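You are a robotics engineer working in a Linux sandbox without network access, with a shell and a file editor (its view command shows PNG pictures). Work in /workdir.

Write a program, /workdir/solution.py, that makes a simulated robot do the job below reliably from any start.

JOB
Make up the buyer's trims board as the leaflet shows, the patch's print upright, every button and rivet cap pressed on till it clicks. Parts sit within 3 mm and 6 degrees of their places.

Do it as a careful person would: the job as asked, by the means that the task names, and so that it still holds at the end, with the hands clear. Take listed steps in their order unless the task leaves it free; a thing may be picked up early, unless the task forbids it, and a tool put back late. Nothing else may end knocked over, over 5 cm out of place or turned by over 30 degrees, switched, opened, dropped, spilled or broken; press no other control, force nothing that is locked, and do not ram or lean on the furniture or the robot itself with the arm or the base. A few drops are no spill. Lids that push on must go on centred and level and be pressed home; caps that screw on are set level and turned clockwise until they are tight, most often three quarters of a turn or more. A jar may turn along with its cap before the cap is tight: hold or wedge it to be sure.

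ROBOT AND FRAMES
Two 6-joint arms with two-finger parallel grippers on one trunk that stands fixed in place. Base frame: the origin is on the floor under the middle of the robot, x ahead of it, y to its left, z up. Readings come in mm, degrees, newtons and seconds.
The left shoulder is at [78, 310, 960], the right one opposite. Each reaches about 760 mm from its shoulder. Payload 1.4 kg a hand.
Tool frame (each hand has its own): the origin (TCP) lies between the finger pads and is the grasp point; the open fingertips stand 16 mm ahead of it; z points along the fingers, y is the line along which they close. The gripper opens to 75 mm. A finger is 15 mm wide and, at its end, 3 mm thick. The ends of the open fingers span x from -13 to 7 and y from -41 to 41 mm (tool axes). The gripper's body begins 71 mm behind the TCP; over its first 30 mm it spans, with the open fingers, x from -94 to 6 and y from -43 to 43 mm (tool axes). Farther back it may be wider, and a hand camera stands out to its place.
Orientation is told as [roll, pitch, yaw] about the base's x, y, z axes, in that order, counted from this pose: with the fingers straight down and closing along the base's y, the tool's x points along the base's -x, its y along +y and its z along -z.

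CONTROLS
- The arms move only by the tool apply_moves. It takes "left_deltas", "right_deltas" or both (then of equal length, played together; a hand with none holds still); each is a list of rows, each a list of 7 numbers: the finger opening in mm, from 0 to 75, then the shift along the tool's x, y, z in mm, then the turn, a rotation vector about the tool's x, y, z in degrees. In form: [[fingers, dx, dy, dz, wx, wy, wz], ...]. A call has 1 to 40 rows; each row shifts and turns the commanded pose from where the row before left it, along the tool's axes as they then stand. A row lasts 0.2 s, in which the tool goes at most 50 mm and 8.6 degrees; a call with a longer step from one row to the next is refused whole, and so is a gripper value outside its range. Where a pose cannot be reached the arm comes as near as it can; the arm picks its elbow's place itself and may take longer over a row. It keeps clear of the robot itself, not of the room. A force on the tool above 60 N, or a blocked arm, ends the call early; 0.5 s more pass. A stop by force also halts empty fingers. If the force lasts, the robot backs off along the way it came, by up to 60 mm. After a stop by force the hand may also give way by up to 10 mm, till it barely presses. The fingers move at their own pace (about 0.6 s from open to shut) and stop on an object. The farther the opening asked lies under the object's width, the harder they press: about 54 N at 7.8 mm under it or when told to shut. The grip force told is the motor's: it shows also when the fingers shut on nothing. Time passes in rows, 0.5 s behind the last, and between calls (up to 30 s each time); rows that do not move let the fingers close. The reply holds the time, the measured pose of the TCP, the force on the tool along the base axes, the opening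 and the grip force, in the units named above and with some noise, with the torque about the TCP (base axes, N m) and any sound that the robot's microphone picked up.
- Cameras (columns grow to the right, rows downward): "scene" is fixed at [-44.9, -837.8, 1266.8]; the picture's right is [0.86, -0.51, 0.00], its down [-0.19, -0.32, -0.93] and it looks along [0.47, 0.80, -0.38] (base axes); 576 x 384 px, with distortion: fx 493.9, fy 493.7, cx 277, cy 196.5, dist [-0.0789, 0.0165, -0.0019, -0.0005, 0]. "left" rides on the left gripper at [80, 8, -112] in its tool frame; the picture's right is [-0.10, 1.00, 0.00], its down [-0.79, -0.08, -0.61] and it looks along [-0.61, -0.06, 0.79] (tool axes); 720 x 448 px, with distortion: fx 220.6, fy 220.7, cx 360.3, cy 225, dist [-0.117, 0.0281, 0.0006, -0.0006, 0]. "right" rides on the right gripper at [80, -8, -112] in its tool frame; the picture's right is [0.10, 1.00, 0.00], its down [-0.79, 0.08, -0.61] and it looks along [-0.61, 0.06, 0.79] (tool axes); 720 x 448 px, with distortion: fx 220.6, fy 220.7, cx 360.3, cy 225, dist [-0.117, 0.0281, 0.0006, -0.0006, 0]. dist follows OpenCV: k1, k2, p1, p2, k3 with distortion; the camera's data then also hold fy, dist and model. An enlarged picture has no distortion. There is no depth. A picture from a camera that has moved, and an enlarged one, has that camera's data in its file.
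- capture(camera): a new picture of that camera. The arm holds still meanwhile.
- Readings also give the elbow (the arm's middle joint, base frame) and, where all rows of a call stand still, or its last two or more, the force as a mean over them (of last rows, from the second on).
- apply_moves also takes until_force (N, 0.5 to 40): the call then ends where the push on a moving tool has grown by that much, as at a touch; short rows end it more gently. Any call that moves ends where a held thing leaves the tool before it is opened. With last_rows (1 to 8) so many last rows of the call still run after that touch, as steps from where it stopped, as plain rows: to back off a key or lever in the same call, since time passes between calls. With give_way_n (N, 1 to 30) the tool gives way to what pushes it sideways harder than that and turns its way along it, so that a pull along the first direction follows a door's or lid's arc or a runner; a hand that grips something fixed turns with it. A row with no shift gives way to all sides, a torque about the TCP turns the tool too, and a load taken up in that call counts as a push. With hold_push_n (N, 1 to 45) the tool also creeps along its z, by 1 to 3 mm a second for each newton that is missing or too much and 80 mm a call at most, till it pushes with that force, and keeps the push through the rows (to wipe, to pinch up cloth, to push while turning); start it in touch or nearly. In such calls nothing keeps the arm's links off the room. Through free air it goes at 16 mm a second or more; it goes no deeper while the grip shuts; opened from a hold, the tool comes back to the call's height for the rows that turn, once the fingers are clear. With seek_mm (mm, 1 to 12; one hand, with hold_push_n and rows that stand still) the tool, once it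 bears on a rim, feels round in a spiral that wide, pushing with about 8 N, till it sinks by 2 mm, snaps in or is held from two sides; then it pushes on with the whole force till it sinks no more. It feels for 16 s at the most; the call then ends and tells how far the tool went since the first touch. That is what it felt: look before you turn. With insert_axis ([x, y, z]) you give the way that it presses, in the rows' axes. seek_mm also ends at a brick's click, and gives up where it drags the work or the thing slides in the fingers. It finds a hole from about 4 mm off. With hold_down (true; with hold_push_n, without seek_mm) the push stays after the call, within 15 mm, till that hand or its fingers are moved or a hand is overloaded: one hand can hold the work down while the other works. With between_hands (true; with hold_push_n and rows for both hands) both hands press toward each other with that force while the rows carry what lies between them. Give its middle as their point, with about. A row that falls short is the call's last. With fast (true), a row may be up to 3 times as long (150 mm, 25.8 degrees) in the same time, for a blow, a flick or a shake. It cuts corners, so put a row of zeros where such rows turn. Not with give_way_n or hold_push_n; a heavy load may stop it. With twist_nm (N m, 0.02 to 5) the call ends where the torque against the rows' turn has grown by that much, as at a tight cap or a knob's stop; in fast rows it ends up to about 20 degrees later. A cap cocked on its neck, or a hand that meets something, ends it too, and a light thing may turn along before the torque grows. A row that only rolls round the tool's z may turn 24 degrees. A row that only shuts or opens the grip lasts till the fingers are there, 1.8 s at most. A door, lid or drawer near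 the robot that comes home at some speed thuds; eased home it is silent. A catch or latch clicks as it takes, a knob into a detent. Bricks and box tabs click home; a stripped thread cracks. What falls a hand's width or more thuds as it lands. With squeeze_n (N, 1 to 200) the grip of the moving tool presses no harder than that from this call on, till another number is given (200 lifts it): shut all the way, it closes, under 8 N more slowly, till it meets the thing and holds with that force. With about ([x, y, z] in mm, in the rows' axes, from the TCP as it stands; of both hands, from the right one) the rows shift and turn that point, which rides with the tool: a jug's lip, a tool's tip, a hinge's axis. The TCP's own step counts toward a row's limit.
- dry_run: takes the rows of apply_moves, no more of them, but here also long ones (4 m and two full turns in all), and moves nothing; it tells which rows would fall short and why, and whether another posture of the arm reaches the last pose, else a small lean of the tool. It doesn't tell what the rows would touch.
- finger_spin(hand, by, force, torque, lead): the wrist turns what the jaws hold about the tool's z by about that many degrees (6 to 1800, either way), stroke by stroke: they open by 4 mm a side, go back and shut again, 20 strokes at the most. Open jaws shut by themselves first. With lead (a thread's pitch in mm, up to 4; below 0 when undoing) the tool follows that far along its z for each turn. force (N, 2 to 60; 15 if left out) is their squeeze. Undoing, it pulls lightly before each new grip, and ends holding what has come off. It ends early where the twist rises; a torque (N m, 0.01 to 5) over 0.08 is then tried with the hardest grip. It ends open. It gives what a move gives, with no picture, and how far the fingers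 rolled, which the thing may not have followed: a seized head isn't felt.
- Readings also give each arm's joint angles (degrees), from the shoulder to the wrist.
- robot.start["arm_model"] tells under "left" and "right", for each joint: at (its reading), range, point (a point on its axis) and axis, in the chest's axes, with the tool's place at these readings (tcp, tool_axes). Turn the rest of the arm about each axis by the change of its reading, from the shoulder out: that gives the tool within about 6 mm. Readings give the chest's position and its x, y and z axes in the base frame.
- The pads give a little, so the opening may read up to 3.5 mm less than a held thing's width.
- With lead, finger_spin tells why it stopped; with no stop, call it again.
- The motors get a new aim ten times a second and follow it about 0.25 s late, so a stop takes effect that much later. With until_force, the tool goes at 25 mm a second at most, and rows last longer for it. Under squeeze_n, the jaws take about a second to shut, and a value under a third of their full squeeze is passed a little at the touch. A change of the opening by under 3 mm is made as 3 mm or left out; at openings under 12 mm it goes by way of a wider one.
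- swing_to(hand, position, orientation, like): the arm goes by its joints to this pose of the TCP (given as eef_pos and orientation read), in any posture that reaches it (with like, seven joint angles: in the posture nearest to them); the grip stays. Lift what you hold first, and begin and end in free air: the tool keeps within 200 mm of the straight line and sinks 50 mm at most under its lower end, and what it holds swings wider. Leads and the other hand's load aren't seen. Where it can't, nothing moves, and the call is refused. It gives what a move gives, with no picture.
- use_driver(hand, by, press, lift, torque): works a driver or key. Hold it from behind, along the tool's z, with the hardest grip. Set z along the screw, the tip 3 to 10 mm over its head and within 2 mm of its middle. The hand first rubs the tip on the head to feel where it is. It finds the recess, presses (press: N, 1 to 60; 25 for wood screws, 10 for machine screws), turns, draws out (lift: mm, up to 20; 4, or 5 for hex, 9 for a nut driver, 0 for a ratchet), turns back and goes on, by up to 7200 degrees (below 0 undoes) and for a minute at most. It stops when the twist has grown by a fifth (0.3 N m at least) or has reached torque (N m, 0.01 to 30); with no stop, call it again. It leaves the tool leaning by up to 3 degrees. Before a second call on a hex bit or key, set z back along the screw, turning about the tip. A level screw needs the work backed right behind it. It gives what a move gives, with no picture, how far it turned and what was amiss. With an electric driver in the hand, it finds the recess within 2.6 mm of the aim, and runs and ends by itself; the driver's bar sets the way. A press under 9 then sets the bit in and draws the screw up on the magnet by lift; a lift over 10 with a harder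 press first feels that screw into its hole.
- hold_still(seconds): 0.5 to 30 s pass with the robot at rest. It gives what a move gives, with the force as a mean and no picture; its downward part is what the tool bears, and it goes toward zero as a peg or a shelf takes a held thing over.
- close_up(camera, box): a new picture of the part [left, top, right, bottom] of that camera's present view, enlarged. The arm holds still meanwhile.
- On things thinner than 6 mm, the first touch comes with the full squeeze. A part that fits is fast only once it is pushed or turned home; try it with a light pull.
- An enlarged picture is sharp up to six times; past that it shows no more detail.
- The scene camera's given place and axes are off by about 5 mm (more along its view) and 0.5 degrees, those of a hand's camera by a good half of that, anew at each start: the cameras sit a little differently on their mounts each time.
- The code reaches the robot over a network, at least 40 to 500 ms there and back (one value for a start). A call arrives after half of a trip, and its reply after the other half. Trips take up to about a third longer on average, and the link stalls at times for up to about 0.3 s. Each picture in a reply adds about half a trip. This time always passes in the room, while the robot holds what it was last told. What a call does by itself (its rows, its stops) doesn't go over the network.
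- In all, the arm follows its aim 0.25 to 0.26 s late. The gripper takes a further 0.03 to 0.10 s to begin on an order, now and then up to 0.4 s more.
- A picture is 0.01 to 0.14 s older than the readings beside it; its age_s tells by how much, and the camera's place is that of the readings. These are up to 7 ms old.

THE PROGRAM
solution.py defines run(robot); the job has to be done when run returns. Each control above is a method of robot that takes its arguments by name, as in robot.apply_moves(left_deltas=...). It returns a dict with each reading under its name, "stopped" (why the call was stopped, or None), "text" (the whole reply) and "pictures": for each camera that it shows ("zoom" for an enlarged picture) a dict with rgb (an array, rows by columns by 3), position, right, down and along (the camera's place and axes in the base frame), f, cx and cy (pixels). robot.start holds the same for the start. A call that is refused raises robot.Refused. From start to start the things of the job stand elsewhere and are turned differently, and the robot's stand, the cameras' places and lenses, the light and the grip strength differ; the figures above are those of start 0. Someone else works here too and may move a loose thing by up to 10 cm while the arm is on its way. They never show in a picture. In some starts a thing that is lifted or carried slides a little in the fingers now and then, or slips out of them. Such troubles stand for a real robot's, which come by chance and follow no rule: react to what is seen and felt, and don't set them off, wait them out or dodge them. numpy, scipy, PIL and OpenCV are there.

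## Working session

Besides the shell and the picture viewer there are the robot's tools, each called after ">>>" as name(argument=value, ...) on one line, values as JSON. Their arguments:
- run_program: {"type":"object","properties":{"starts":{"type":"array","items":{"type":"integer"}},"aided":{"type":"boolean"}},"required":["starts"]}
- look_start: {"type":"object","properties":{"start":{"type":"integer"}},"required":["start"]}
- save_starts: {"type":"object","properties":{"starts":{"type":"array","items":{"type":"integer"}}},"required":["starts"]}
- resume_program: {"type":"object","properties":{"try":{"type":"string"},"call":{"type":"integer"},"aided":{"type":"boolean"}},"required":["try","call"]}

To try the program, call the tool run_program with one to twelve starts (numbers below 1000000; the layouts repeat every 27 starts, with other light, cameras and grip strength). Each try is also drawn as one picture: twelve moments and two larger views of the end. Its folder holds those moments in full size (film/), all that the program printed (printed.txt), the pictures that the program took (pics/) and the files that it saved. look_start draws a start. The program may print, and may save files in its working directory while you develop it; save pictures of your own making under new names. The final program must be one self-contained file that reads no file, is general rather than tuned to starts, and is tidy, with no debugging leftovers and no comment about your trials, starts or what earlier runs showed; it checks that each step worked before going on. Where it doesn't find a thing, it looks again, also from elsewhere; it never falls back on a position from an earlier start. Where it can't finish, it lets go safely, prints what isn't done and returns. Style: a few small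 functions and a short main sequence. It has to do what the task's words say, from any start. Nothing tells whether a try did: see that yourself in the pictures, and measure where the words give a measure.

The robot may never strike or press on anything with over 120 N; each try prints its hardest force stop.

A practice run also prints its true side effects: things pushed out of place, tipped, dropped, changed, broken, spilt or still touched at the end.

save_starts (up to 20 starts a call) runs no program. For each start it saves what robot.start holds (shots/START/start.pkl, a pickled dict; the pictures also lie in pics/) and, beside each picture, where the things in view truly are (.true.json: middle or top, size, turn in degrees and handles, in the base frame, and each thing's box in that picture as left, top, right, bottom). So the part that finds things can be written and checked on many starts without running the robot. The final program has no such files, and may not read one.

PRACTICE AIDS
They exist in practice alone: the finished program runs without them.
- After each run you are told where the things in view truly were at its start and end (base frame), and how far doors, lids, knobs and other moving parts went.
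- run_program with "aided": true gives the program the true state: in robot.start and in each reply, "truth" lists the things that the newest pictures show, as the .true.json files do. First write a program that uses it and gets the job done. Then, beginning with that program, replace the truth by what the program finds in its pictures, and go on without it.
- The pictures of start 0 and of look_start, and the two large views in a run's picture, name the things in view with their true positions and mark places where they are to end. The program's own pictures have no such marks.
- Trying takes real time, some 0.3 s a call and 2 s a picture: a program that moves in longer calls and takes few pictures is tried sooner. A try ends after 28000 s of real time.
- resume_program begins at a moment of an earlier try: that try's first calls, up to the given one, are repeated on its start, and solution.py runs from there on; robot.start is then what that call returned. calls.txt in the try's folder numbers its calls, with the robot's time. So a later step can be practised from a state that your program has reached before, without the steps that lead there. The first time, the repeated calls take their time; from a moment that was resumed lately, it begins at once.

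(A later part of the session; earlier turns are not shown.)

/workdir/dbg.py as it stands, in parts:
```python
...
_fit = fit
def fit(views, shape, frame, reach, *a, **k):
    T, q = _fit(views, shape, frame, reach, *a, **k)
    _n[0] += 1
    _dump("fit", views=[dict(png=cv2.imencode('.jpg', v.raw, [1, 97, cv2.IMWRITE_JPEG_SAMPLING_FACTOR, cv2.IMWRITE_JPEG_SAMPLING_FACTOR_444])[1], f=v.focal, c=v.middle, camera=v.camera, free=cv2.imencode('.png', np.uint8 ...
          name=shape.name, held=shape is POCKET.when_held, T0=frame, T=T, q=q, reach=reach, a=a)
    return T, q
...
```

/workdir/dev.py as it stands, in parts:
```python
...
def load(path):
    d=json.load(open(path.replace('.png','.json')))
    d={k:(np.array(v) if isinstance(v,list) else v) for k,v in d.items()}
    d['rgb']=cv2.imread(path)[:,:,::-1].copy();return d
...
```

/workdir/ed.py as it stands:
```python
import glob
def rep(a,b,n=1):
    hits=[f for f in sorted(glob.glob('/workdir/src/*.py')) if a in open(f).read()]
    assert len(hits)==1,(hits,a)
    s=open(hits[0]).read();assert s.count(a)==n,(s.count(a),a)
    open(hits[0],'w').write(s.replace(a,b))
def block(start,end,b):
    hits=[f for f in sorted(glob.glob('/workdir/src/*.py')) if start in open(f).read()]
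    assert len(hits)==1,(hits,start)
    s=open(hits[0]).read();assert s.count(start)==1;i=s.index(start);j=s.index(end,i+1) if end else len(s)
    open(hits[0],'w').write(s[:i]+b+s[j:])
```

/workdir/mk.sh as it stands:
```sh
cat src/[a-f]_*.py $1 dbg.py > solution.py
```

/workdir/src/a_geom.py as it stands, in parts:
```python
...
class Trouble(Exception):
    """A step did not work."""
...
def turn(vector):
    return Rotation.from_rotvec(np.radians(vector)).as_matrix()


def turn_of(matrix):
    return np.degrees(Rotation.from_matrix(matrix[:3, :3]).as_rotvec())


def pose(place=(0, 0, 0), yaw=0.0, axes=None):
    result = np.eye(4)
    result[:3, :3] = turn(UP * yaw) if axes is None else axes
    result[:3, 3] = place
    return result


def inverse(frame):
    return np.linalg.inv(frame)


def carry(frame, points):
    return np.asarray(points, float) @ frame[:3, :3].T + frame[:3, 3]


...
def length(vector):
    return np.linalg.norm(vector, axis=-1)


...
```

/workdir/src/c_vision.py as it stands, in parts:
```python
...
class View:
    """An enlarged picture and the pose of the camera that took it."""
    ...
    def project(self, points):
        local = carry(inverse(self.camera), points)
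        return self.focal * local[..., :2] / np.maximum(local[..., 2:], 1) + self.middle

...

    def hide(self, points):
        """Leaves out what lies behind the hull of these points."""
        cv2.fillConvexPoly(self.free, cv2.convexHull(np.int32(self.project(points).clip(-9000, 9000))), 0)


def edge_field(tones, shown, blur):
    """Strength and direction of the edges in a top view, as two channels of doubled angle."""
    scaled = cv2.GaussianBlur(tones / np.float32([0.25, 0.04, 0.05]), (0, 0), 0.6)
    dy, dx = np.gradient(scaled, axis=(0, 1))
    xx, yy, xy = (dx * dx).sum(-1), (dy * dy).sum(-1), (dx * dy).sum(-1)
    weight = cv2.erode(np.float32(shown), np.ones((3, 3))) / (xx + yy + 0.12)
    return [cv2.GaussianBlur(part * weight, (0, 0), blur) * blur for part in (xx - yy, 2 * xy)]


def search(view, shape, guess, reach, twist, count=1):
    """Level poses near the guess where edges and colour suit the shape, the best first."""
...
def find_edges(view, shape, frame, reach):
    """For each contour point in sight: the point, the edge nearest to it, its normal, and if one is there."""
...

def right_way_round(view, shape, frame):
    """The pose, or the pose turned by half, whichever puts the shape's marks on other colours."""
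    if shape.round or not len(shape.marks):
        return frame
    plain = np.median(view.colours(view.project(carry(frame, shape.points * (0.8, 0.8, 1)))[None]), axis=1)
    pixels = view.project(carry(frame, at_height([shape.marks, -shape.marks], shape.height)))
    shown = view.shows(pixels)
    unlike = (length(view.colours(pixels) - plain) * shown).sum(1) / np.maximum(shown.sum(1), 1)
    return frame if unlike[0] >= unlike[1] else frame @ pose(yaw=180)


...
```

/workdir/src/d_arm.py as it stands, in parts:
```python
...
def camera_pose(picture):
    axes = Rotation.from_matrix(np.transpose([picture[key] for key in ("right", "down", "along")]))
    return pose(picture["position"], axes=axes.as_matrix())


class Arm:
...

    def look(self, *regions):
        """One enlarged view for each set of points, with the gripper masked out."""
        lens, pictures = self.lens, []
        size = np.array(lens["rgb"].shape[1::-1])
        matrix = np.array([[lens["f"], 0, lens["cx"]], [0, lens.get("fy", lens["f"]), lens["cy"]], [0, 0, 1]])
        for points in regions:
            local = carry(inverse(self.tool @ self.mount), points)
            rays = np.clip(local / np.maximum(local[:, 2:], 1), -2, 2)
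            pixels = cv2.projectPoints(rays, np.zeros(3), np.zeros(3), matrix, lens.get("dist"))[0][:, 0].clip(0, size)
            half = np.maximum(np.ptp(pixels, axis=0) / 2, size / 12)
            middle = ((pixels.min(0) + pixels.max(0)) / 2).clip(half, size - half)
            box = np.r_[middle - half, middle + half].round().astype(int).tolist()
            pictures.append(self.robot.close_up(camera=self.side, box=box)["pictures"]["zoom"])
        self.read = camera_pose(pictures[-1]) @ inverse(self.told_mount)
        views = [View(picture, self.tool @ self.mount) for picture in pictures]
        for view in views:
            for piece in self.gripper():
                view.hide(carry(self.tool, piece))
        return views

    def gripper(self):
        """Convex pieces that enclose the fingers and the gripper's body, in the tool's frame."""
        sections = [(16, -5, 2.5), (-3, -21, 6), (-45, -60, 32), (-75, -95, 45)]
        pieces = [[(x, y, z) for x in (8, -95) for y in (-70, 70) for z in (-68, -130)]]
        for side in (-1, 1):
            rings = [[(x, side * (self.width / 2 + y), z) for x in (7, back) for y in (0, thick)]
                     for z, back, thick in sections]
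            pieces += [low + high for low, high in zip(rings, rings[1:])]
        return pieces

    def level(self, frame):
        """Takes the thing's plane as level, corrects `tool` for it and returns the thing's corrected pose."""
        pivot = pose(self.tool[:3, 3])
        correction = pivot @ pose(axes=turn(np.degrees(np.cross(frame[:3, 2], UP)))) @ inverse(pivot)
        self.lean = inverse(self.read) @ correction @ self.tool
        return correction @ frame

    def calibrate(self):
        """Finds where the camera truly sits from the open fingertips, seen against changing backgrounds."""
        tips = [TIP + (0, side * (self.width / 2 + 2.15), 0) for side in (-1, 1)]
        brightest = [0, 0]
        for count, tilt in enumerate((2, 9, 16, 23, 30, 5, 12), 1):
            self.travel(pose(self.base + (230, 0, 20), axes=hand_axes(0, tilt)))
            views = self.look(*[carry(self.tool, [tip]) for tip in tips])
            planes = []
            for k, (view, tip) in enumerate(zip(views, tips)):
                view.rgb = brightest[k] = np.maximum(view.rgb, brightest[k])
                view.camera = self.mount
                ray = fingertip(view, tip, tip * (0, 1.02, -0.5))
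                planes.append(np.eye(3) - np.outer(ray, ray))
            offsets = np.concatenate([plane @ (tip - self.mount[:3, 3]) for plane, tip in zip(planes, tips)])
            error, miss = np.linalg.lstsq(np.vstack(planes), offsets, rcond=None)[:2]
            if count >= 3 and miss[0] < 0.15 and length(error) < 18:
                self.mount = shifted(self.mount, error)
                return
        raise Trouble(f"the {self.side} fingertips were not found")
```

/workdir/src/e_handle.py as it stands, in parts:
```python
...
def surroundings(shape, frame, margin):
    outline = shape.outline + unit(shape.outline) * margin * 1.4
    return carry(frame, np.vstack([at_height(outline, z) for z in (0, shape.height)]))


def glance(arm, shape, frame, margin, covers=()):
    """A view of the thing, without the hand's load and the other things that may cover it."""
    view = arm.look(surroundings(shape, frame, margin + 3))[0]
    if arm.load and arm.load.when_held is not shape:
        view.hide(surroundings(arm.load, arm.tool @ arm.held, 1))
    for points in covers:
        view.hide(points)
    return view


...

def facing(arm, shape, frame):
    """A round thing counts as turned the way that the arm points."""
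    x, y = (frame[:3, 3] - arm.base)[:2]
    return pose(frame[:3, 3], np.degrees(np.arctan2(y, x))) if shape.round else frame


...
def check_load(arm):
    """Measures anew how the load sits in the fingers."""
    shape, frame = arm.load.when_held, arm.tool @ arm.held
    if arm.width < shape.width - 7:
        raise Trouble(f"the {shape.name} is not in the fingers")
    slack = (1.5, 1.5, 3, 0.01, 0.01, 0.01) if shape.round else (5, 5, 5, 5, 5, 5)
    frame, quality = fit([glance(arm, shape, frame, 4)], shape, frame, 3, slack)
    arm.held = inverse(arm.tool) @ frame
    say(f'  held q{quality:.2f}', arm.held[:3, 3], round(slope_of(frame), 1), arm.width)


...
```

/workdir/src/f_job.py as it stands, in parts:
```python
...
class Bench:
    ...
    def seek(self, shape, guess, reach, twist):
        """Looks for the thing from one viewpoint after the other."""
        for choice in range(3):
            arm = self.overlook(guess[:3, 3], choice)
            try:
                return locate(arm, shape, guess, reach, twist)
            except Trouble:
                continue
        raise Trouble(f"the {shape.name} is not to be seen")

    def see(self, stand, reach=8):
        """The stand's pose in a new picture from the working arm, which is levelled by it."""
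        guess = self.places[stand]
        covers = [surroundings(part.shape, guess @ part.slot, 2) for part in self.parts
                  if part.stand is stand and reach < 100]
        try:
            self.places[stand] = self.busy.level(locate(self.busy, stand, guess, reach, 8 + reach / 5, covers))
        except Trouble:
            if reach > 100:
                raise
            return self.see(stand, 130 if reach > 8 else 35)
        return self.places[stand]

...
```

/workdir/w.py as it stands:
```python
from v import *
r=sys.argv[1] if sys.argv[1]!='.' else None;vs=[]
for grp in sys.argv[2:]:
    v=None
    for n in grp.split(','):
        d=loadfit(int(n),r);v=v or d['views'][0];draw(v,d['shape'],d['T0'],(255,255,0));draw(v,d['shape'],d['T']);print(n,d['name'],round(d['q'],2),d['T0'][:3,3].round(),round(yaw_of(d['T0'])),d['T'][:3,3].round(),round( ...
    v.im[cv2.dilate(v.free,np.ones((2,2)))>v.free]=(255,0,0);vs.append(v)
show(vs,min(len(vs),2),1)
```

View /tmp/a.png

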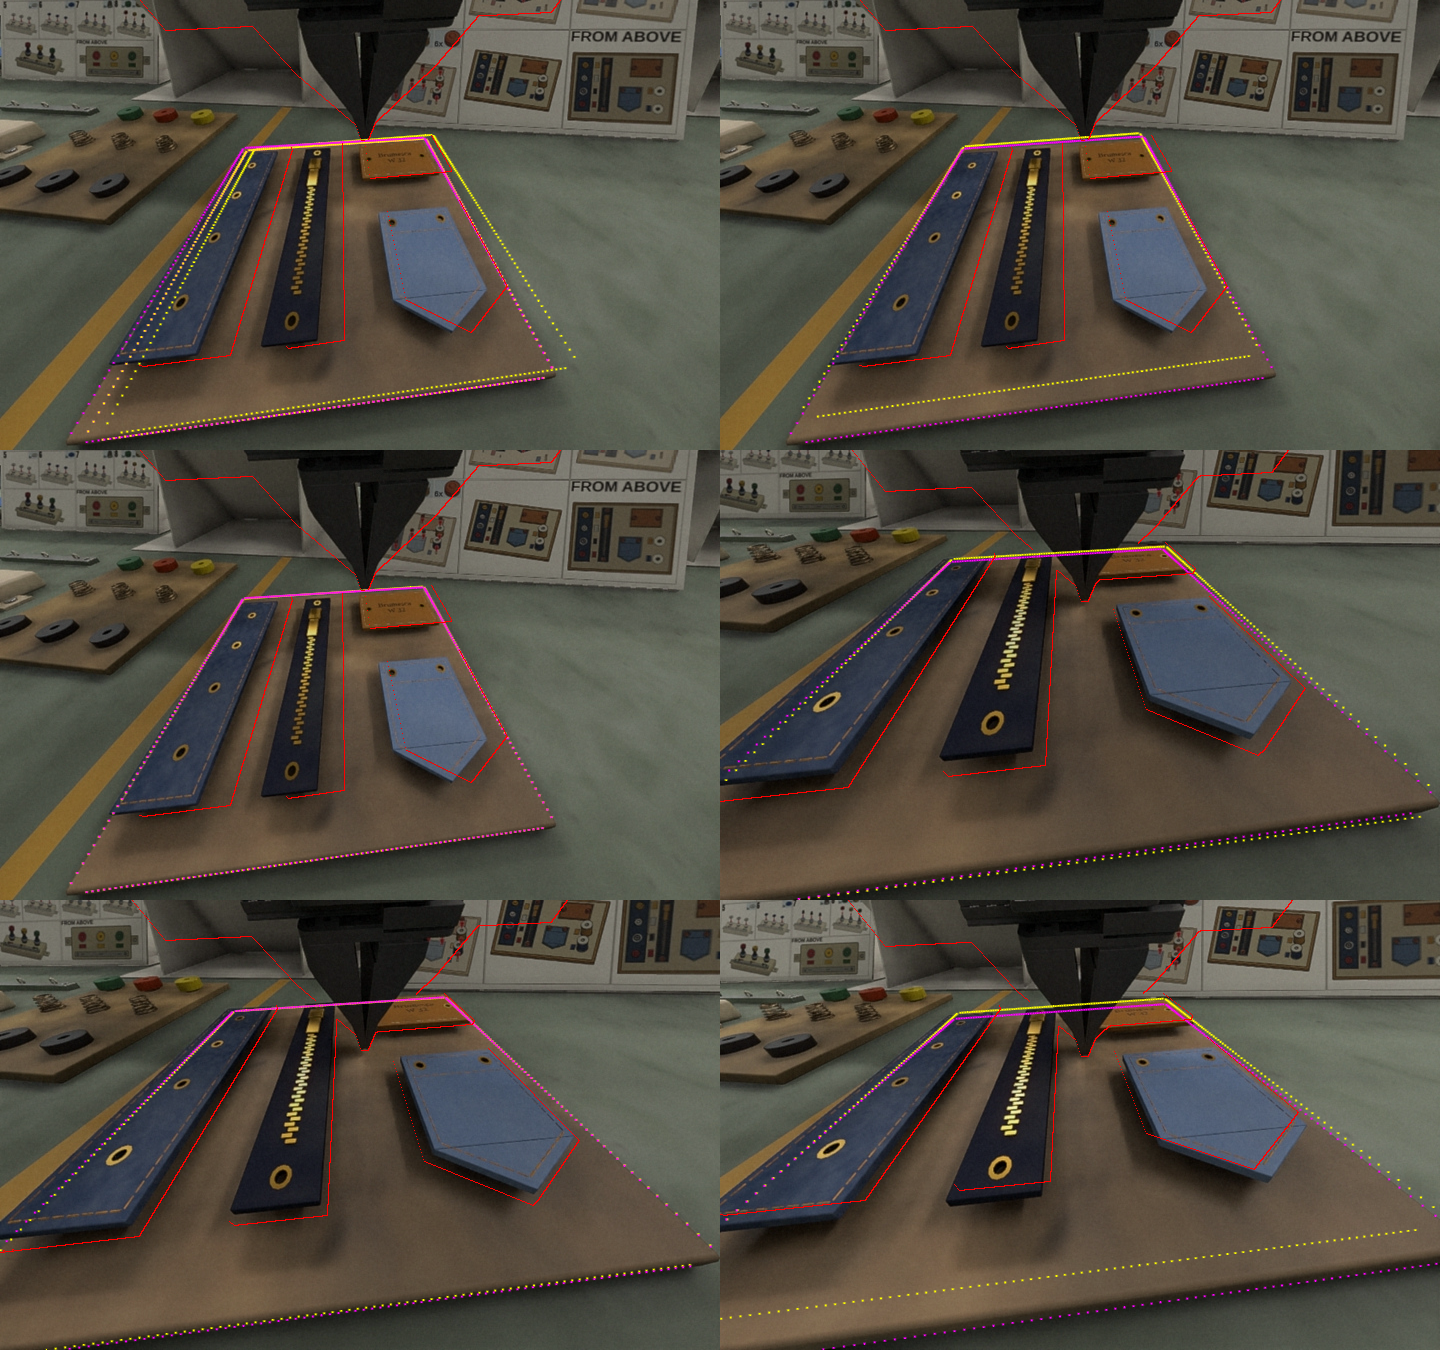

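```bash
cd /workdir && python3 - <<'E'
from ed import *
block('    def hide(','def edge_field','''    def without(self, hulls):
        """The same view, leaving out what lies behind the hull of each set of points."""
        result = copy.copy(self)
        result.free = self.free.copy()
        for points in hulls:
            cv2.fillConvexPoly(result.free, cv2.convexHull(np.int32(self.project(points).clip(-9000, 9000))), 0)
        return result


''')
block('    def look(self','    def gripper(','''    def look(self, points):
        """An enlarged view of the points, with the gripper masked out."""
        lens = self.lens
        size = np.array(lens["rgb"].shape[1::-1])
        matrix = np.array([[lens["f"], 0, lens["cx"]], [0, lens.get("fy", lens["f"]), lens["cy"]], [0, 0, 1]])
        local = carry(inverse(self.tool @ self.mount), points)
        rays = np.clip(local / np.maximum(local[:, 2:], 1), -2, 2)
        pixels = cv2.projectPoints(rays, np.zeros(3), np.zeros(3), matrix, lens.get("dist"))[0][:, 0].clip(0, size)
        half = np.maximum(np.ptp(pixels, axis=0) / 2, size / 12)
        middle = ((pixels.min(0) + pixels.max(0)) / 2).clip(half, size - half)
        box = np.r_[middle - half, middle + half].round().astype(int).tolist()
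        picture = self.robot.close_up(camera=self.side, box=box)["pictures"]["zoom"]
        self.read = camera_pose(picture) @ inverse(self.told_mount)
        return View(picture, self.tool @ self.mount).without(carry(self.tool, piece) for piece in self.gripper())

''')
rep('''            views = self.look(*[carry(self.tool, [tip]) for tip in tips])
            planes = []
            for k, (view, tip) in enumerate(zip(views, tips)):
''','''            planes = []
            for k, tip in enumerate(tips):
                view = self.look(carry(self.tool, [tip]))
''')
block('def fit(views','def right_way_round','''def fit(view, shape, frame, reach, slack):
    """Fits the contour to the view. Slack tells how far, in mm and degrees, the pose may be off.

    Returns the pose and the share of the contour in sight that lies on an edge.
    """
    first = frame
    for span in np.geomspace(reach, 0.7, 3 + int(2 * np.log2(reach))):
        contour, pixels, normals, there = find_edges(view, shape, frame, span)
        for tolerance in span * np.array([1, 0.6, 0.35, 0.25]):
            points = carry(frame, contour)
            expected = view.project(points)
            slope = np.stack([((view.project(points + 0.01 * axis) - expected) * normals).sum(1) * 100
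                              for axis in np.eye(3)], 1)
            miss = ((pixels - expected) * normals).sum(1)
            weight = there / (1 + (miss / np.maximum(tolerance * length(slope), 0.7)) ** 2) ** 2
            slope = np.c_[slope, np.cross(points - frame[:3, 3], slope)]
            firmness = max(len(weight), 30) / 30 / np.r_[slack[:3], np.radians(slack[3:])] ** 2
            moved = np.r_[frame[:3, 3] - first[:3, 3], np.radians(turn_of(frame @ inverse(first)))]
            change = np.linalg.solve(slope.T @ (slope * weight[:, None]) + np.diag(firmness),
                                     slope.T @ (weight * miss) - firmness * moved)
            frame = pose(frame[:3, 3] + change[:3], axes=turn(np.degrees(change[3:])) @ frame[:3, :3])
    return frame, (weight > 0.15).sum() / max(len(weight), 30)


''')
block('def glance(','def facing(','''def glance(arm, shape, frame, margin):
    view = arm.look(surroundings(shape, frame, margin + 3))
    if arm.load and arm.load.when_held is not shape:
        return view.without([surroundings(arm.load, arm.tool @ arm.held, 1)])
    return view


def candidates(arm, shape, guess, reach, twist):
    """Places where the thing may lie, each with a view that shows it well."""
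    view = glance(arm, shape, guess, reach)
    if reach <= max(shape.width / 4, 10):
        yield guess, view
    for frame in search(view, shape, guess, max(reach, 8), twist, 4):
        yield frame, view if reach < shape.width else glance(arm, shape, frame, 15)


def locate(arm, shape, guess, reach, twist=8, covers=()):
    """The thing's pose, within reach of the guess and turned from it by twist at most. Covers ride on it."""
    def refine(frame, span):
        return fit(view.without(carry(frame, points) for points in covers), shape, frame, span, slack)

    slack = (10, 10, 10, 0.01, 0.01, 0.01) if shape.round else (30, 30, 30, 3, 3, 20)
    span = min(reach, shape.width / 4, 12)
    best, best_quality = None, 0.6
    for frame, view in candidates(arm, shape, guess, reach, twist):
        frame, quality = refine(frame, span)
        if quality < 0.75 and not shape.round:
            frame, quality = refine(frame, span)
        if twist >= 90:
            frame, quality = refine(right_way_round(view, shape, frame), 3)
        if quality > best_quality:
            best, best_quality = frame, quality
        if quality > 0.75:
            break
    if best is None:
        raise Trouble(f"the {shape.name} is not where it was expected")
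    return best


''')
rep("fit([glance(arm, shape, frame, 4)], shape","fit(glance(arm, shape, frame, 4), shape")
block('        guess = self.places[stand]\n','        except Trouble:\n            if reach > 100','''        covers = [surroundings(part.shape, part.slot, 1) for part in self.parts if part.stand is stand]
        try:
            frame = locate(self.busy, stand, self.places[stand], reach, 8 + reach / 5, covers)
            self.places[stand] = self.busy.level(frame)
''')
s=open('dbg.py').read()
s=s.replace('def fit(views,','def fit(view,').replace('_fit(views,','_fit(view,').replace('for v in views]','for v in [view]]')
open('dbg.py','w').write(s)
E
sh mk.sh && python3 -c "import solution"
```

```text
(no output)
```

>>> run_program(starts=[19,7])

```text
start 19: the program ran to its end; ended at 1500 s after 852 calls; force stops 0; side effects: none; picture: runs/031_start19/film.png
truly, at the start (base frame, mm): trims board middle [346.0, 136.0, 764.0], turned 170.0 degrees; button fly sample middle [474.0, 463.0, 764.0], turned -90.0 degrees; zip sample middle [474.0, 398.0, 766.0], turned -90.0 degrees; waistband patch middle [527.0, 314.0, 764.0], turned -90.0 degrees; pocket sample middle [432.0, 313.0, 763.0], turned -90.0 degrees; sample spool middle [519.0, -180.0, 772.0], turned -127.0 degrees; sample spool middle [429.0, -300.0, 772.0], turned -127.0 degrees; fly button middle [371.0, -194.0, 767.0], turned -127.0 degrees; fly button middle [430.0, -114.0, 767.0], turned -127.0 degrees; fly button middle [341.0, -234.0, 767.0], turned -127.0 degrees; fly button middle [400.0, -154.0, 767.0], turned -127.0 degrees; rivet cap middle [474.0, -147.0, 766.0], turned -127.0 degrees; rivet cap middle [445.0, -187.0, 766.0], turned -127.0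 degrees; rivet cap middle [415.0, -227.0, 766.0], turned -127.0 degrees; rivet cap middle [385.0, -267.0, 766.0], turned -127.0 degrees; rivet cap middle [489.0, -220.0, 766.0], turned -127.0 degrees
truly, at the end (base frame, mm): trims board middle [404.0, 125.0, 764.0], turned 170.0 degrees; button fly sample middle [494.0, 101.0, 759.0], turned 170.0 degrees; zip sample middle [441.0, 113.0, 761.0], turned 170.0 degrees; waistband patch middle [340.0, 81.0, 759.0], turned 169.0 degrees; pocket sample middle [384.0, 172.0, 759.0], turned 172.0 degrees; sample spool middle [314.0, 147.0, 775.0], turned -81.0 degrees; sample spool middle [323.0, 194.0, 775.0], turned -65.0 degrees; fly button middle [485.0, 49.0, 766.0], turned -107.0 degrees; fly button middle [486.0, 89.0, 766.0], turned -109.0 degrees; fly button middle [493.0, 127.0, 766.0], turned -76.0 degrees; fly button middle [472.0, 162.0, 764.0], turned -128.0 degrees; rivet cap middle [430.0, 46.0, 765.0], turned -115.0 degrees; rivet cap middle [454.0, 178.0, 765.0], turned -65.0 degrees; rivet cap middle [368.0, 76.0, 765.0], turned -88.0 degrees; rivet cap middle [312.0, 86.0, 765.0], turned -77.0 degrees; rivet cap middle [402.0, 131.0, 765.0], turned -84.0 degrees
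the pocket is not where it was expected
the silver button is not on its seat
the trims board is not where it was expected
the trims board is not where it was expected
not done: ['pocket', 'silver button', 'black button', 'red button']

start 7: the program ran to its end; ended at 1424 s after 883 calls; force stops 0; side effects: none; picture: runs/031_start7/film.png
truly, at the start (base frame, mm): trims board middle [531.0, 94.0, 753.0], turned -95.0 degrees; button fly sample middle [561.0, 466.0, 753.0], turned -84.0 degrees; zip sample middle [568.0, 402.0, 755.0], turned -84.0 degrees; waistband patch middle [629.0, 324.0, 753.0], turned -84.0 degrees; pocket sample middle [535.0, 314.0, 753.0], turned -84.0 degrees; sample spool middle [586.0, -131.0, 761.0], turned -115.0 degrees; sample spool middle [523.0, -267.0, 761.0], turned -115.0 degrees; fly button middle [444.0, -175.0, 756.0], turned -115.0 degrees; fly button middle [486.0, -85.0, 756.0], turned -115.0 degrees; fly button middle [423.0, -221.0, 756.0], turned -115.0 degrees; fly button middle [465.0, -130.0, 756.0], turned -115.0 degrees; rivet board middle [509.0, -178.0, 744.0], turned -115.0 degrees
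truly, at the end (base frame, mm): trims board middle [500.0, 104.0, 753.0], turned -102.0 degrees; button fly sample middle [526.0, 194.0, 748.0], turned -102.0 degrees; zip sample middle [513.0, 141.0, 750.0], turned -102.0 degrees; waistband patch middle [543.0, 38.0, 748.0], turned -102.0 degrees; pocket sample middle [452.0, 91.0, 748.0], turned -107.0 degrees; sample spool middle [493.0, 43.0, 759.0], turned -39.0 degrees; sample spool middle [427.0, 26.0, 764.0], turned -53.0 degrees; fly button middle [575.0, 189.0, 755.0], turned -71.0 degrees; fly button middle [543.0, 191.0, 755.0], turned -90.0 degrees; fly button middle [505.0, 206.0, 755.0], turned -60.0 degrees; fly button middle [471.0, 216.0, 755.0], turned -68.0 degrees; rivet cap middle [580.0, 128.0, 754.0], turned -81.0 degrees; rivet cap middle [449.0, 156.0, 754.0], turned -64.0 degrees; rivet cap middle [548.0, 66.0, 754.0], turned -71.0 degrees; rivet cap middle [536.0, 11.0, 754.0], turned -69.0 degrees; rivet cap middle [493.0, 102.0, 754.0], turned -65.0 degrees
the pocket is not on its seat
the patch does not go over its pins
the trims board is not where it was expected
the trims board is not where it was expected
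the trims board is not where it was expected
the spool does not go over its pins
not done: ['pocket', 'patch', 'gold button', 'black button', 'red button', 'spool']
```

```bash
cd /workdir; cat > sm.py <<'E'
import sys,re,glob
f=sorted(glob.glob('/workdir/runs/*'+sys.argv[1]))[-1]+'/log.txt'
pat=sys.argv[2] if len(sys.argv)>2 else None
out=[];ms=[]
for l in open(f):
    l=re.sub(r' +',' ',l.rstrip()).replace('[ ','[').replace(' ]',']')
    if re.match(r'\[\d+/\d+\] miss',l): ms.append(l.split()[-1]);continue
    if re.match(r'\[\d+/\d+\] slide \[',l): continue
    if ms: out.append('   miss '+' '.join(ms));ms=[]
    out.append(l[:170])
txt='\n'.join(out)
secs=re.split(r'\n(?=\[\d+/\d+\] =====)',txt)
print('\n'.join(s for s in secs if not pat or re.search(pat,s)))
E
python3 sm.py 031_start19
```

```text
[8/49] survey [(array([342., 137., 757.]), 172), (array([478., 387., 743.]), -87), (array([437., -200., 743.]), -125)]
[8/50] tones [6.1 0.1 0.15 6.33 0.01 -0.01 5.61 0. -0.02 5.7 0.36 -0.07]
[8/50] tones [5.2 0.16 0.12 4.91 -0.05 -0.11]
[8/50] work trims board 61
[9/56] slide trims board [-40. -60. 0.]
   miss 46.0 1.72 0.57
[21/73] slid trims board [-0.95 -1.72 0.] left [-39.05 -58.28 0.]
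   miss 0.94
[25/86] slid trims board [-1.25 -1.53 0.] left [-37.8 -56.75 0.]
   miss 0.42
[30/99] slid trims board [-1.74 -1.55 0.] left [-36.05 -55.2 0.]
   miss 1.01 1.18
[36/114] slid trims board [-1.36 -1.71 0.] left [-34.69 -53.49 0.]
[36/115] work sample rest 91
[36/115] work rivet board 91
[37/121] slide rivet board [-40. 80. 0.]
   miss 5.59 1.8 0.88
[43/137] slid rivet board [0.37 1.01 0.] left [-40.37 78.99 0.]
   miss 3.65 2.05 0.81
[49/154] slid rivet board [0.33 1.41 0.] left [-40.7 77.58 0.]
   miss 2.73 0.55
[56/169] slid rivet board [0.01 2.06 0.] left [-40.71 75.52 0.]
   miss 2.76 1.1
[63/184] slid rivet board [0.04 1.88 0.] left [-40.75 73.64 0.]
[63/185] ===== pocket [22. -24.] left yaw 90 tilt 10 0.1
   miss 0.41 0.96
[68/201] held q0.80 [0.66 -0.34 15.64] 1.4 51.7
   miss 2.99 0.66
[72/208] held q0.84 [-0.61 -0.36 15.21] 1.6 51.7
[72/208] lowered [-0.53 0.99 3.79 -0.53 1.2 3.79] [0.5 -1.3 2.5] False
[77/213] TROUBLE the pocket is not where it was expected
[77/214] ===== patch [55. 55.] left yaw 180 tilt 10 0.5
   miss 0.7 1.11 0.96
[83/230] held q0.99 [2.77 0.17 12.35] 0.6 49.4
   miss 0.89
[86/235] held q0.98 [2.92 0.17 12.13] 0.1 49.4
[86/235] lowered [0.29 -0.5 5.06 0.29 -0.78 5.06] [0.3 -0.5 1.6] False
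[88/240] seat [0.42 -0.49 -0.37] [-0.08 -0.09 -0.27]
[88/240] ===== zip [-40. 6.] left yaw 90 tilt 10 0.2
   miss 0.97 0.26
[93/255] held q0.88 [1.14 0.03 12.79] 0.2 27.7
   miss 1.36 0.61
[97/262] held q0.94 [0.62 0.02 12.71] 0.5 27.7
[97/262] lowered [0.78 -0.14 4.64 0.41 -0.13 5.41] [-0.6 -0.4 2.2] False
[99/267] seat [0.73 -0.15 -1.05] [0.24 0.22 0.04]
[99/267] ===== fly [-94. 6.] left yaw 90 tilt 10 0.6
   miss 1.36 0.28 1.22 0.67
[106/285] held q0.93 [2.84 0.09 13.84] 1.6 39.1
   miss 3.82 4.12 1.34
[111/294] held q0.99 [2.92 0.08 13.81] 0.9 39.1
[111/294] lowered [-0.13 0.05 3.76 -0.3 0.05 4.06] [-0.3 0. 2.3] False
[113/299] seat [0.72 -0.2 -0.57] [-0.05 0.08 -0.04]
[113/299] ===== gold button [-94. 60.] right yaw 0 tilt 25 6.7
   miss 1.06 0.33 0.78
[120/318] held q0.88 [5.65 -0.08 18.71] 0.2 17.5
   miss 2.99 1.4 0.93
[125/327] held q0.83 [6. -0.03 18.15] 0.1 17.5
[125/327] lowered [0.06 -0.9 0.96 0.06 -0.9 0.96] [-0.3 -1.4 3.1] False
[125/328] push 4 [0.1 0. 5.8] [481.7 58.2 786.4]
[125/329] TEXT apply_moves heard: snap
[125/329] push 9 [1.4 0.8 10.4] [480.9 57.4 784.]
[127/335] seat [-0.37 -0.78 -0.31] [0. -0. -0.]
[127/335] ===== silver button [-94. 24.] left yaw 0 tilt 25 6.4
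   miss 0.47 0.56
[133/352] held q0.86 [4.07 0.1 17.67] 0.5 17.5
   miss 5.27 2.95 1.24
[143/363] held q0.86 [4.14 0.11 17.53] 1.7 17.5
[143/363] lowered [-5.45 4.56 -2.13 -5.45 4.56 -2.13] [-1.4 0.7 2.3] False
   miss 2.02 2.19 18.4 17.48 1.33
[152/377] held q0.88 [4.15 0.14 17.52] 1.9 17.5
[152/377] lowered [2.25 -1.83 1.33 2.25 -1.83 1.33] [0.6 0.5 1.9] False
   miss 1.32 9.99 8.2 2.18 6.3 9.17 2.67 1.51
[169/399] held q0.84 [4.22 0.1 17.41] 1.7 17.5
[169/399] lowered [0.78 0.2 1.5 0.78 0.2 1.5] [0.1 -0.8 1.2] False
[169/400] push 4 [0.6 -0.7 3.7] [482.2 89.7 778.1]
[169/401] push 9 [-1.4 0.9 8.3] [481.5 90. 776.9]
[169/402] push 15 [-0.2 -0.3 14.8] [480. 89.7 775.5]
[172/408] seat [6.57 -4.14 0.26] [-0. 0. 0.]
[172/408] TROUBLE the silver button is not on its seat
[172/409] ===== black button [-94. -12.] left yaw 0 tilt 35 25.2
   miss 0.76 0.86
[178/424] held q0.68 [8.76 -0.99 18.98] 0.8 17.5
   miss 1.61 2.95 1.86 0.82
[186/436] TROUBLE the trims board is not where it was expected
[186/439] ===== red button [-94. -48.] left yaw 0 tilt 25 8.2
   miss 0.86 1.03 1.13
[193/456] held q0.92 [5.34 0.02 18.35] 0.8 17.5
[197/460] TROUBLE the trims board is not where it was expected
[197/463] ===== rivet cap [-40. 73.] right yaw 0 tilt 15 1.3
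   miss 1.07 0.38 1.12 1.65 0.48
[207/486] held q1.00 [3.45 0.01 17.62] 0.5 11.0
   miss 5.11 0.4
[211/493] held q0.97 [3.77 -0.08 17.03] 0.3 11.0
[211/493] lowered [0.35 -1.2 4.16 0.35 -1.2 4.16] [1.5 0.4 2.1] False
   miss 0.44
[214/498] held q1.00 [3.96 -0.07 16.72] 0.4 11.0
[214/498] lowered [0.1 -0.46 1.62 0.1 -0.46 1.62] [-2.4 -2.2 2.5] False
[214/499] push 4 [-0.8 -3. 6.] [426.5 56.1 783.8]
[214/500] push 9 [0.8 -0.2 11.5] [426.1 56. 782.4]
[214/501] TEXT apply_moves heard: snap
[214/501] push 15 [-1.2 -1.9 15.5] [425.8 55.2 780.7]
[216/507] seat [-0.39 -0.66 -0.14] [0. -0. 0.]
[217/514] spot [355.32 -22.37 745.08] 0 7.815741852414016 196
[217/514] ===== rivet cap [-40. -61.] right yaw 0 tilt 10 0.2
   miss 1.27 0.24 0.51
[222/540] ===== rivet cap [-40. -61.] left yaw 0 tilt 10 0.2
   miss 0.38 0.57
[227/557] held q1.00 [4.42 0.09 18.02] 0.7 10.6
   miss 2.04 0.61
[231/564] held q1.00 [4.75 0.21 17.31] 0.2 10.6
[231/564] lowered [-0.63 0.19 1.22 -0.63 0.19 1.22] [1.3 0.1 2.7] False
[231/565] push 4 [-0.3 -1.2 7.4] [456.1 176.5 778.2]
[231/566] push 9 [-2. 0.4 10.2] [455.7 176.3 777.3]
[231/567] TEXT apply_moves heard: snap
[231/567] push 15 [0.1 0. 15.8] [454.9 176.7 775.4]
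[233/573] seat [-0.38 -0.12 0.1] [-0. -0. -0.]
[233/573] ===== rivet cap [26.5 55.] right yaw 0 tilt 15 0.7
   miss 0.65 0.57
[239/590] held q0.92 [3.8 -0.02 16.54] 0.6 10.6
   miss 4.92 1.51 0.41
[244/599] held q0.89 [4.02 -0.02 16.27] 0.2 10.6
[244/599] lowered [0.03 -1.11 2.06 0.03 -1.11 2.06] [0.3 -1. 1.8] False
[244/600] push 4 [-0.2 0.4 7.1] [363.8 87.8 784.]
[244/601] push 9 [0.6 0.4 11.8] [363.2 87.7 782.9]
[244/602] push 15 [-0.6 0.2 16.8] [363.2 86.8 781.6]
[246/608] seat [-0.08 -1.23 0.22] [0. 0. 0.]
   miss 2.38 0.35
[249/618] push 5 [1.1 0.6 8.6] [366. 90.1 792.7]
[249/619] TEXT apply_moves heard: snap
[249/619] push 10 [1.2 1.2 13.7] [365.7 89.5 790.7]
[251/624] seat [-0.21 -0.65 -0.39] [0. 0. 0.]
[251/624] ===== rivet cap [83.5 55.] right yaw 0 tilt 10 0.4
   miss 0.85 0.48
[257/639] held q1.00 [2.66 0.03 16.54] 0.5 10.6
   miss 3.76 1.55 1.5 0.8
[263/650] held q0.95 [2.72 -0. 16.55] 0.4 10.6
[263/650] lowered [0.16 1.3 4.06 0.16 1.3 4.06] [0.6 0.6 3.5] False
   miss 2.07 0.59
[267/657] held q0.97 [3.11 -0.01 15.82] 0.4 10.6
[267/657] lowered [-0.11 -0.57 1.11 -0.11 -0.57 1.11] [0.9 -1.4 2.] False
[267/658] push 4 [-1.2 -0.3 4.8] [307.2 98.6 784.1]
[267/659] push 9 [-0.6 -0.9 10.3] [306.4 98.5 783.1]
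[267/660] push 15 [-0.3 -1.7 16.2] [305.8 98.4 782.]
[269/666] seat [-0.22 -0.36 0.76] [0. -0. 0.]
   miss 3.16 0.6
[272/676] push 5 [0.4 -0.8 8.6] [308.8 101.2 793.2]
[272/677] TEXT apply_moves heard: snap
[272/677] push 10 [0.1 -0.9 13.] [308.1 100.6 791.6]
[274/682] seat [-0.07 -0.43 -0.07] [-0. -0. -0.]
[274/682] ===== rivet cap [3. -6.] right yaw 0 tilt 25 7.4
   miss 1.08 0.47 0.5
[281/699] held q0.97 [4.28 -0.02 15.81] 0.2 10.6
   miss 4.92 2.74 2.41 6.12 7.3 2.76 0.87
[290/716] held q1.00 [4.41 -0. 15.67] 0.2 10.6
[290/716] lowered [-0.33 -0.73 2.18 -0.33 -0.73 2.18] [-0.1 -0.6 2.] False
[290/717] push 4 [-1.9 -2.4 7.5] [395.7 142.6 786.6]
[290/718] push 9 [0.3 1.3 11.2] [394.7 142.2 785.2]
[290/719] push 15 [-1.4 -3.3 16.6] [393. 141.5 783.3]
[292/725] seat [-0.62 -1.49 0.71] [-0. 0. 0.]
   miss 0.48
[294/735] push 5 [1.4 -1.2 11.] [406.1 128.8 785.7]
[294/736] TEXT apply_moves heard: snap
[294/736] push 10 [-1.1 -0.7 12.9] [405.4 129.1 784.2]
[296/741] seat [-0.56 0.1 -0.47] [-0. 0. 0.]
[296/741] ===== rivet cap [41. -6.] right yaw 0 tilt 20 3.0
   miss 1.14 0.43 0.36
[305/760] held q1.00 [4.51 0. 16.54] 0.6 10.6
   miss 4.95 0.79
[309/767] held q1.00 [4.94 -0.02 15.9] 0.4 10.6
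[309/767] lowered [0.27 -0.75 2.87 0.27 -0.75 2.87] [0.4 -0.4 1.7] False
[309/768] push 4 [-0.9 -3.6 5.2] [358.7 151. 786.7]
[309/769] push 9 [-0.7 -2. 10.1] [358.7 150.1 785.4]
[309/770] push 15 [-1.7 -2.6 16.7] [357.5 149.3 783.7]
[311/776] seat [0.1 -0.95 0.69] [0. 0. -0.]
   miss 1.12 0.77
[314/788] push 5 [-0.1 0. 9.5] [367.6 135.8 786.]
[314/789] TEXT apply_moves heard: snap
[314/789] push 10 [-0.9 -1.6 13.5] [367.1 136. 784.4]
[316/794] seat [-0.58 0.08 -0.31] [-0. 0. 0.]
[316/794] ===== spool [92. -6.] right yaw 0 tilt 20 2.5
   miss 0.74 0.77
[324/811] held q1.00 [9.67 -0.13 35.99] 0.2 25.8
   miss 4.31 1.0
[328/818] held q1.00 [9.67 -0.13 35.98] 0.4 25.8
[328/818] lowered [0.82 0.41 0.61 0.82 0.41 0.61] [0.6 0.3 1.6] False
[330/823] seat [0.68 -0.23 0.07] [0. -0. 0.]
[330/823] ===== spool [92. -54.] right yaw 0 tilt 30 13.3
   miss 0.79 0.43
[336/838] held q0.98 [17.04 -0.13 35.52] 0.5 25.5
   miss 4.96 0.73
[340/845] held q1.00 [16.99 -0.15 35.67] 0.3 25.5
[340/845] lowered [0.38 0.88 0.48 0.38 0.88 0.48] [-0.1 -0.2 1.6] False
[342/850] seat [0.24 0.33 0.15] [0. 0. -0.]
[342/852] TIME 1501 {'swing_to': 72, 'n_swing_to': 77, 'apply_moves': 1173, 'n_apply_moves': 442, 'close_up': 230, 'n_close_up': 333}
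```

View /workdir/runs/031_start19/film.png

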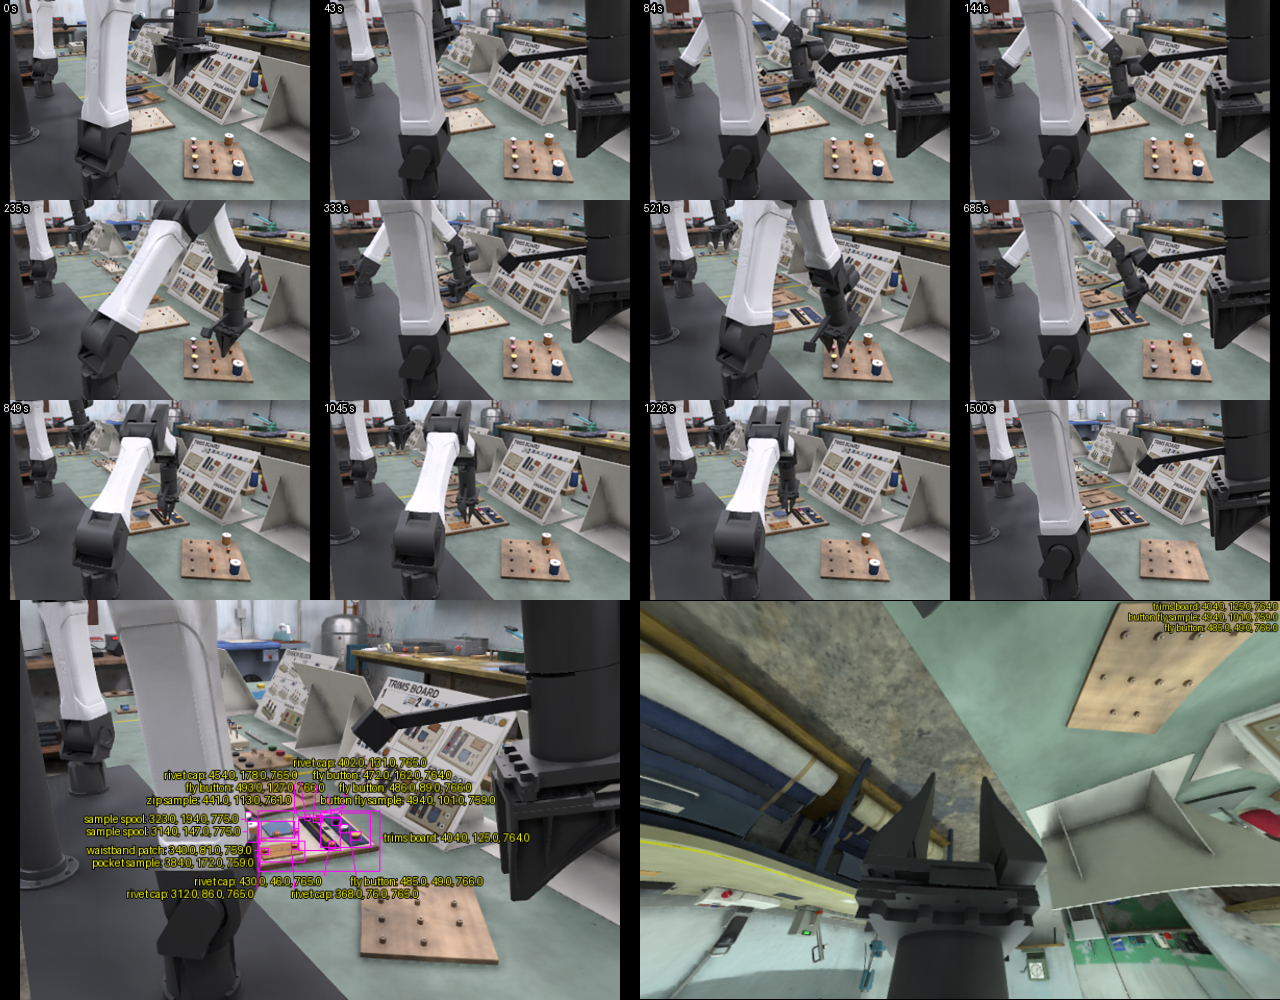

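```bash
cd /workdir && grep "slide \[" runs/031_start19/log.txt | cut -c1-120; python3 sm.py 031_start7 'TROUBLE|survey|TIME'; python3 w.py 031_start19 74 143 152 183 194 288
```

```text
[20/70]   slide [-3.51 -7.44  1.52] [-3.63 -3.94 -1.87] 172 [ 1.8  5.2 16.7]
[24/83]   slide [ -5.22 -10.48   1.47] [-4.54 -4.17 -2.25] 172 [ 5.   5.4 21.3]
[29/96]   slide [ -7.17 -13.21   1.59] [-6.39 -3.83 -3.64] 172 [ 3.5  7.2 26.4]
[35/111]   slide [ -6.72 -12.68   1.14] [-6.29 -4.13 -3.55] 172 [ 3.8  8.  26.5]
[42/134]   slide [-4.39 10.29  2.54] [-1.72  4.13 -2.2 ] -125 [ 2.2 -5.9 16.2]
[48/151]   slide [-7.62 14.29  1.99] [-3.47  4.97 -3.3 ] -125 [ 2.9 -6.8 21.6]
[55/166]   slide [-14.1   22.09   2.04] [-5.78  5.18 -5.74] -124 [ 4.7 -8.2 26.9]
[62/181]   slide [-12.19  20.46   2.32] [-6.34  5.26 -6.01] -124 [ 6.  -8.  27.1]
[8/45] survey [(array([534., 100., 744.]), -96), (array([573., 373., 729.]), -84), (array([509., -175., 730.]), -114)]
[8/46] tones [5.9 0.09 0.2 6.53 -0. 0.01 5.23 0. -0. 5.66 0.34 -0.02]
[8/46] tones [4.99 0.17 0.17 4.71 -0.04 -0.09]
[8/46] work trims board 2246
[9/52] slide trims board [-220. 0. 0.]
   miss 9.09 0.95
[29/96] slid trims board [-218.66 -1.82 0.] left [-1.34 1.82 0.]
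[29/97] work sample rest 1057
[30/102] slide sample rest [-80. 0. 0.]
   miss 2.25 1.47 0.58
[43/128] slid sample rest [-85.33 1.28 -0.] left [5.33 -1.28 0.]
[43/129] work rivet board 52
[43/129] ===== pocket [22. -24.] left yaw 90 tilt 10 0.1
   miss 1.22 0.21 0.46
[49/145] held q0.79 [-2.06 -0.06 14.55] 1.7 51.9
   miss 2.72 1.01
[53/152] held q0.84 [-3.81 -0.17 14.39] 1.2 51.9
[53/152] lowered [0.36 1.7 5.73 0.36 1.84 5.27] [-1.3 -0.9 3.1] False
[56/157] seat [4.03 -2.54 3.83] [10.72 -0.99 1.54]
[56/157] TROUBLE the pocket is not on its seat
[56/158] ===== patch [55. 55.] left yaw 0 tilt 10 0.7
   miss 1.29 0.65 0.92
[62/174] held q0.78 [4.26 0.31 11.11] 1.9 49.3
   miss 1.06 1.07
[66/181] held q0.77 [4.31 0.37 11.09] 0.5 49.3
[66/181] lowered [1.74 1.63 9.8 1.74 1.69 10.15] [0.6 -1.3 3.5] False
   miss 0.42
[69/186] held q0.76 [4.28 0.35 11.12] 0.1 49.3
[69/186] lowered [-0.42 1.61 9.27 -0.42 1.47 9.33] [-1. 0.8 1.9] False
   miss 2.17 0.84
[73/193] held q0.76 [4.3 0.37 11.08] 0.6 49.3
[73/193] lowered [0.92 1.62 9.93 0.92 1.6 10.16] [-0.5 0. 3.4] False
   miss 0.6
[76/198] held q0.77 [4.26 0.36 11.13] 0.4 49.3
[76/198] lowered [1.63 1.77 9.87 1.63 1.73 10.14] [-0.5 -0.1 5.4] False
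   miss 1.14 0.56
[80/205] held q0.77 [4.26 0.36 11.14] 0.7 49.3
[80/205] lowered [1.08 1.03 9.75 1.08 1.1 10.13] [-1. 0.5 5.2] False
[80/205] TROUBLE the patch does not go over its pins
[107/271] ===== gold button [-94. 60.] right yaw 0 tilt 30 13.6
   miss 1.8 1.1 0.77
[114/290] TROUBLE the trims board is not where it was expected
[114/293] TEXT apply_moves right hand out of reach, approached as far as the arm can: row 8 (row 8: the arm can't take that pose from this posture; short by 9.0 mm and 0.
[140/329] ===== black button [-94. -12.] right yaw 0 tilt 25 8.0
   miss 0.35 0.88
[146/346] TROUBLE the trims board is not where it was expected
[146/349] TEXT apply_moves right hand out of reach, approached as far as the arm can: row 6 (row 6: the arm can't take that pose from this posture; short by 9.0 mm and 0.
[146/349] ===== red button [-94. -48.] right yaw 0 tilt 25 7.0
   miss 1.75 0.25 0.59
[154/366] TROUBLE the trims board is not where it was expected
[154/369] TEXT apply_moves right hand out of reach, approached as far as the arm can: row 8 (row 8: the arm can't take that pose from this posture; short by 9.0 mm and 0.
[300/745] ===== spool [92. -6.] right yaw 0 tilt 20 2.8
   miss 0.69 0.39
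[306/760] held q0.30 [13.24 0.55 38.76] 1.1 26.1
   miss 2.28 1.34 0.55
[311/769] held q0.44 [13.54 2.16 38.51] 2.9 26.0
[311/769] lowered [-4.01 -1.08 22.41 -4.01 -1.08 22.41] [-1.2 -1.7 12.4] False
   miss 4.74 0.7
[317/776] held q0.23 [12.48 7.2 37.07] 3.7 26.0
[317/776] lowered [-4.18 -3.59 24.19 -4.18 -3.59 24.19] [-1.6 -1.8 12.3] False
   miss 1.5 0.54
[321/783] held q0.43 [14.13 8.28 33.99] 2.8 26.0
[321/783] lowered [-1.5 -0.38 26.29 -1.5 -0.38 26.29] [-1.3 -1.8 12.] False
   miss 1.44 1.23 1.94 0.4
[329/794] held q0.36 [14.04 7.85 33.65] 3.9 26.0
[329/794] lowered [-3.21 1.11 26.83 -3.21 1.11 26.83] [-1.5 -1.4 9.6] False
   miss 1.28 1.53 0.94
[334/803] held q0.36 [15.11 7.52 32.34] 1.8 26.0
[334/803] lowered [-2.95 1.3 27.45 -2.95 1.3 27.45] [-0.5 -2.3 12.5] False
[334/803] TROUBLE the spool does not go over its pins
[334/806] ===== spool [92. -54.] right yaw 0 tilt 10 0.2
   miss 1.73 0.64 1.02 0.54
[342/825] held q1.00 [6.18 -0.11 38.86] 0.5 25.9
   miss 3.55 1.36 0.85
[347/834] held q0.96 [6.09 -0.17 39.02] 0.1 25.9
[347/834] lowered [-0.04 -0.61 0.35 -0.04 -0.61 0.35] [0.6 1. 2.5] False
[349/839] seat [-1. -1.03 -1.04] [0. -0. -0.]
[350/846] slide sample rest [0. 0. 0.]
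[352/850] slide trims board [160. -40. 0.]
   miss 1.32 0.11
[377/880] slid trims board [167.63 -45.52 -0.] left [-7.63 5.52 0.]
[377/883] TIME 1798 {'swing_to': 58, 'n_swing_to': 65, 'apply_moves': 1503, 'n_apply_moves': 456, 'close_up': 211, 'n_close_up': 362}
74 pocket 0.53 [386. 153. 756.] 172 [384. 153. 758.] 170 2.2
143 silver button 0.86 [494.  82. 763.] -27 [493.  82. 763.] -27 1.7
152 silver button 0.88 [488.  89. 765.] -26 [488.  89. 765.] -26 1.9
183 trims board 0.55 [401. 121. 760.] 174 [406. 133. 777.] 178 1.1
194 trims board 0.0 [402. 121. 760.] 171 [402. 121. 760.] 171 0.0
288 trims board 0.93 [400. 137. 766.] 171 [400. 137. 766.] 171 0.1
```

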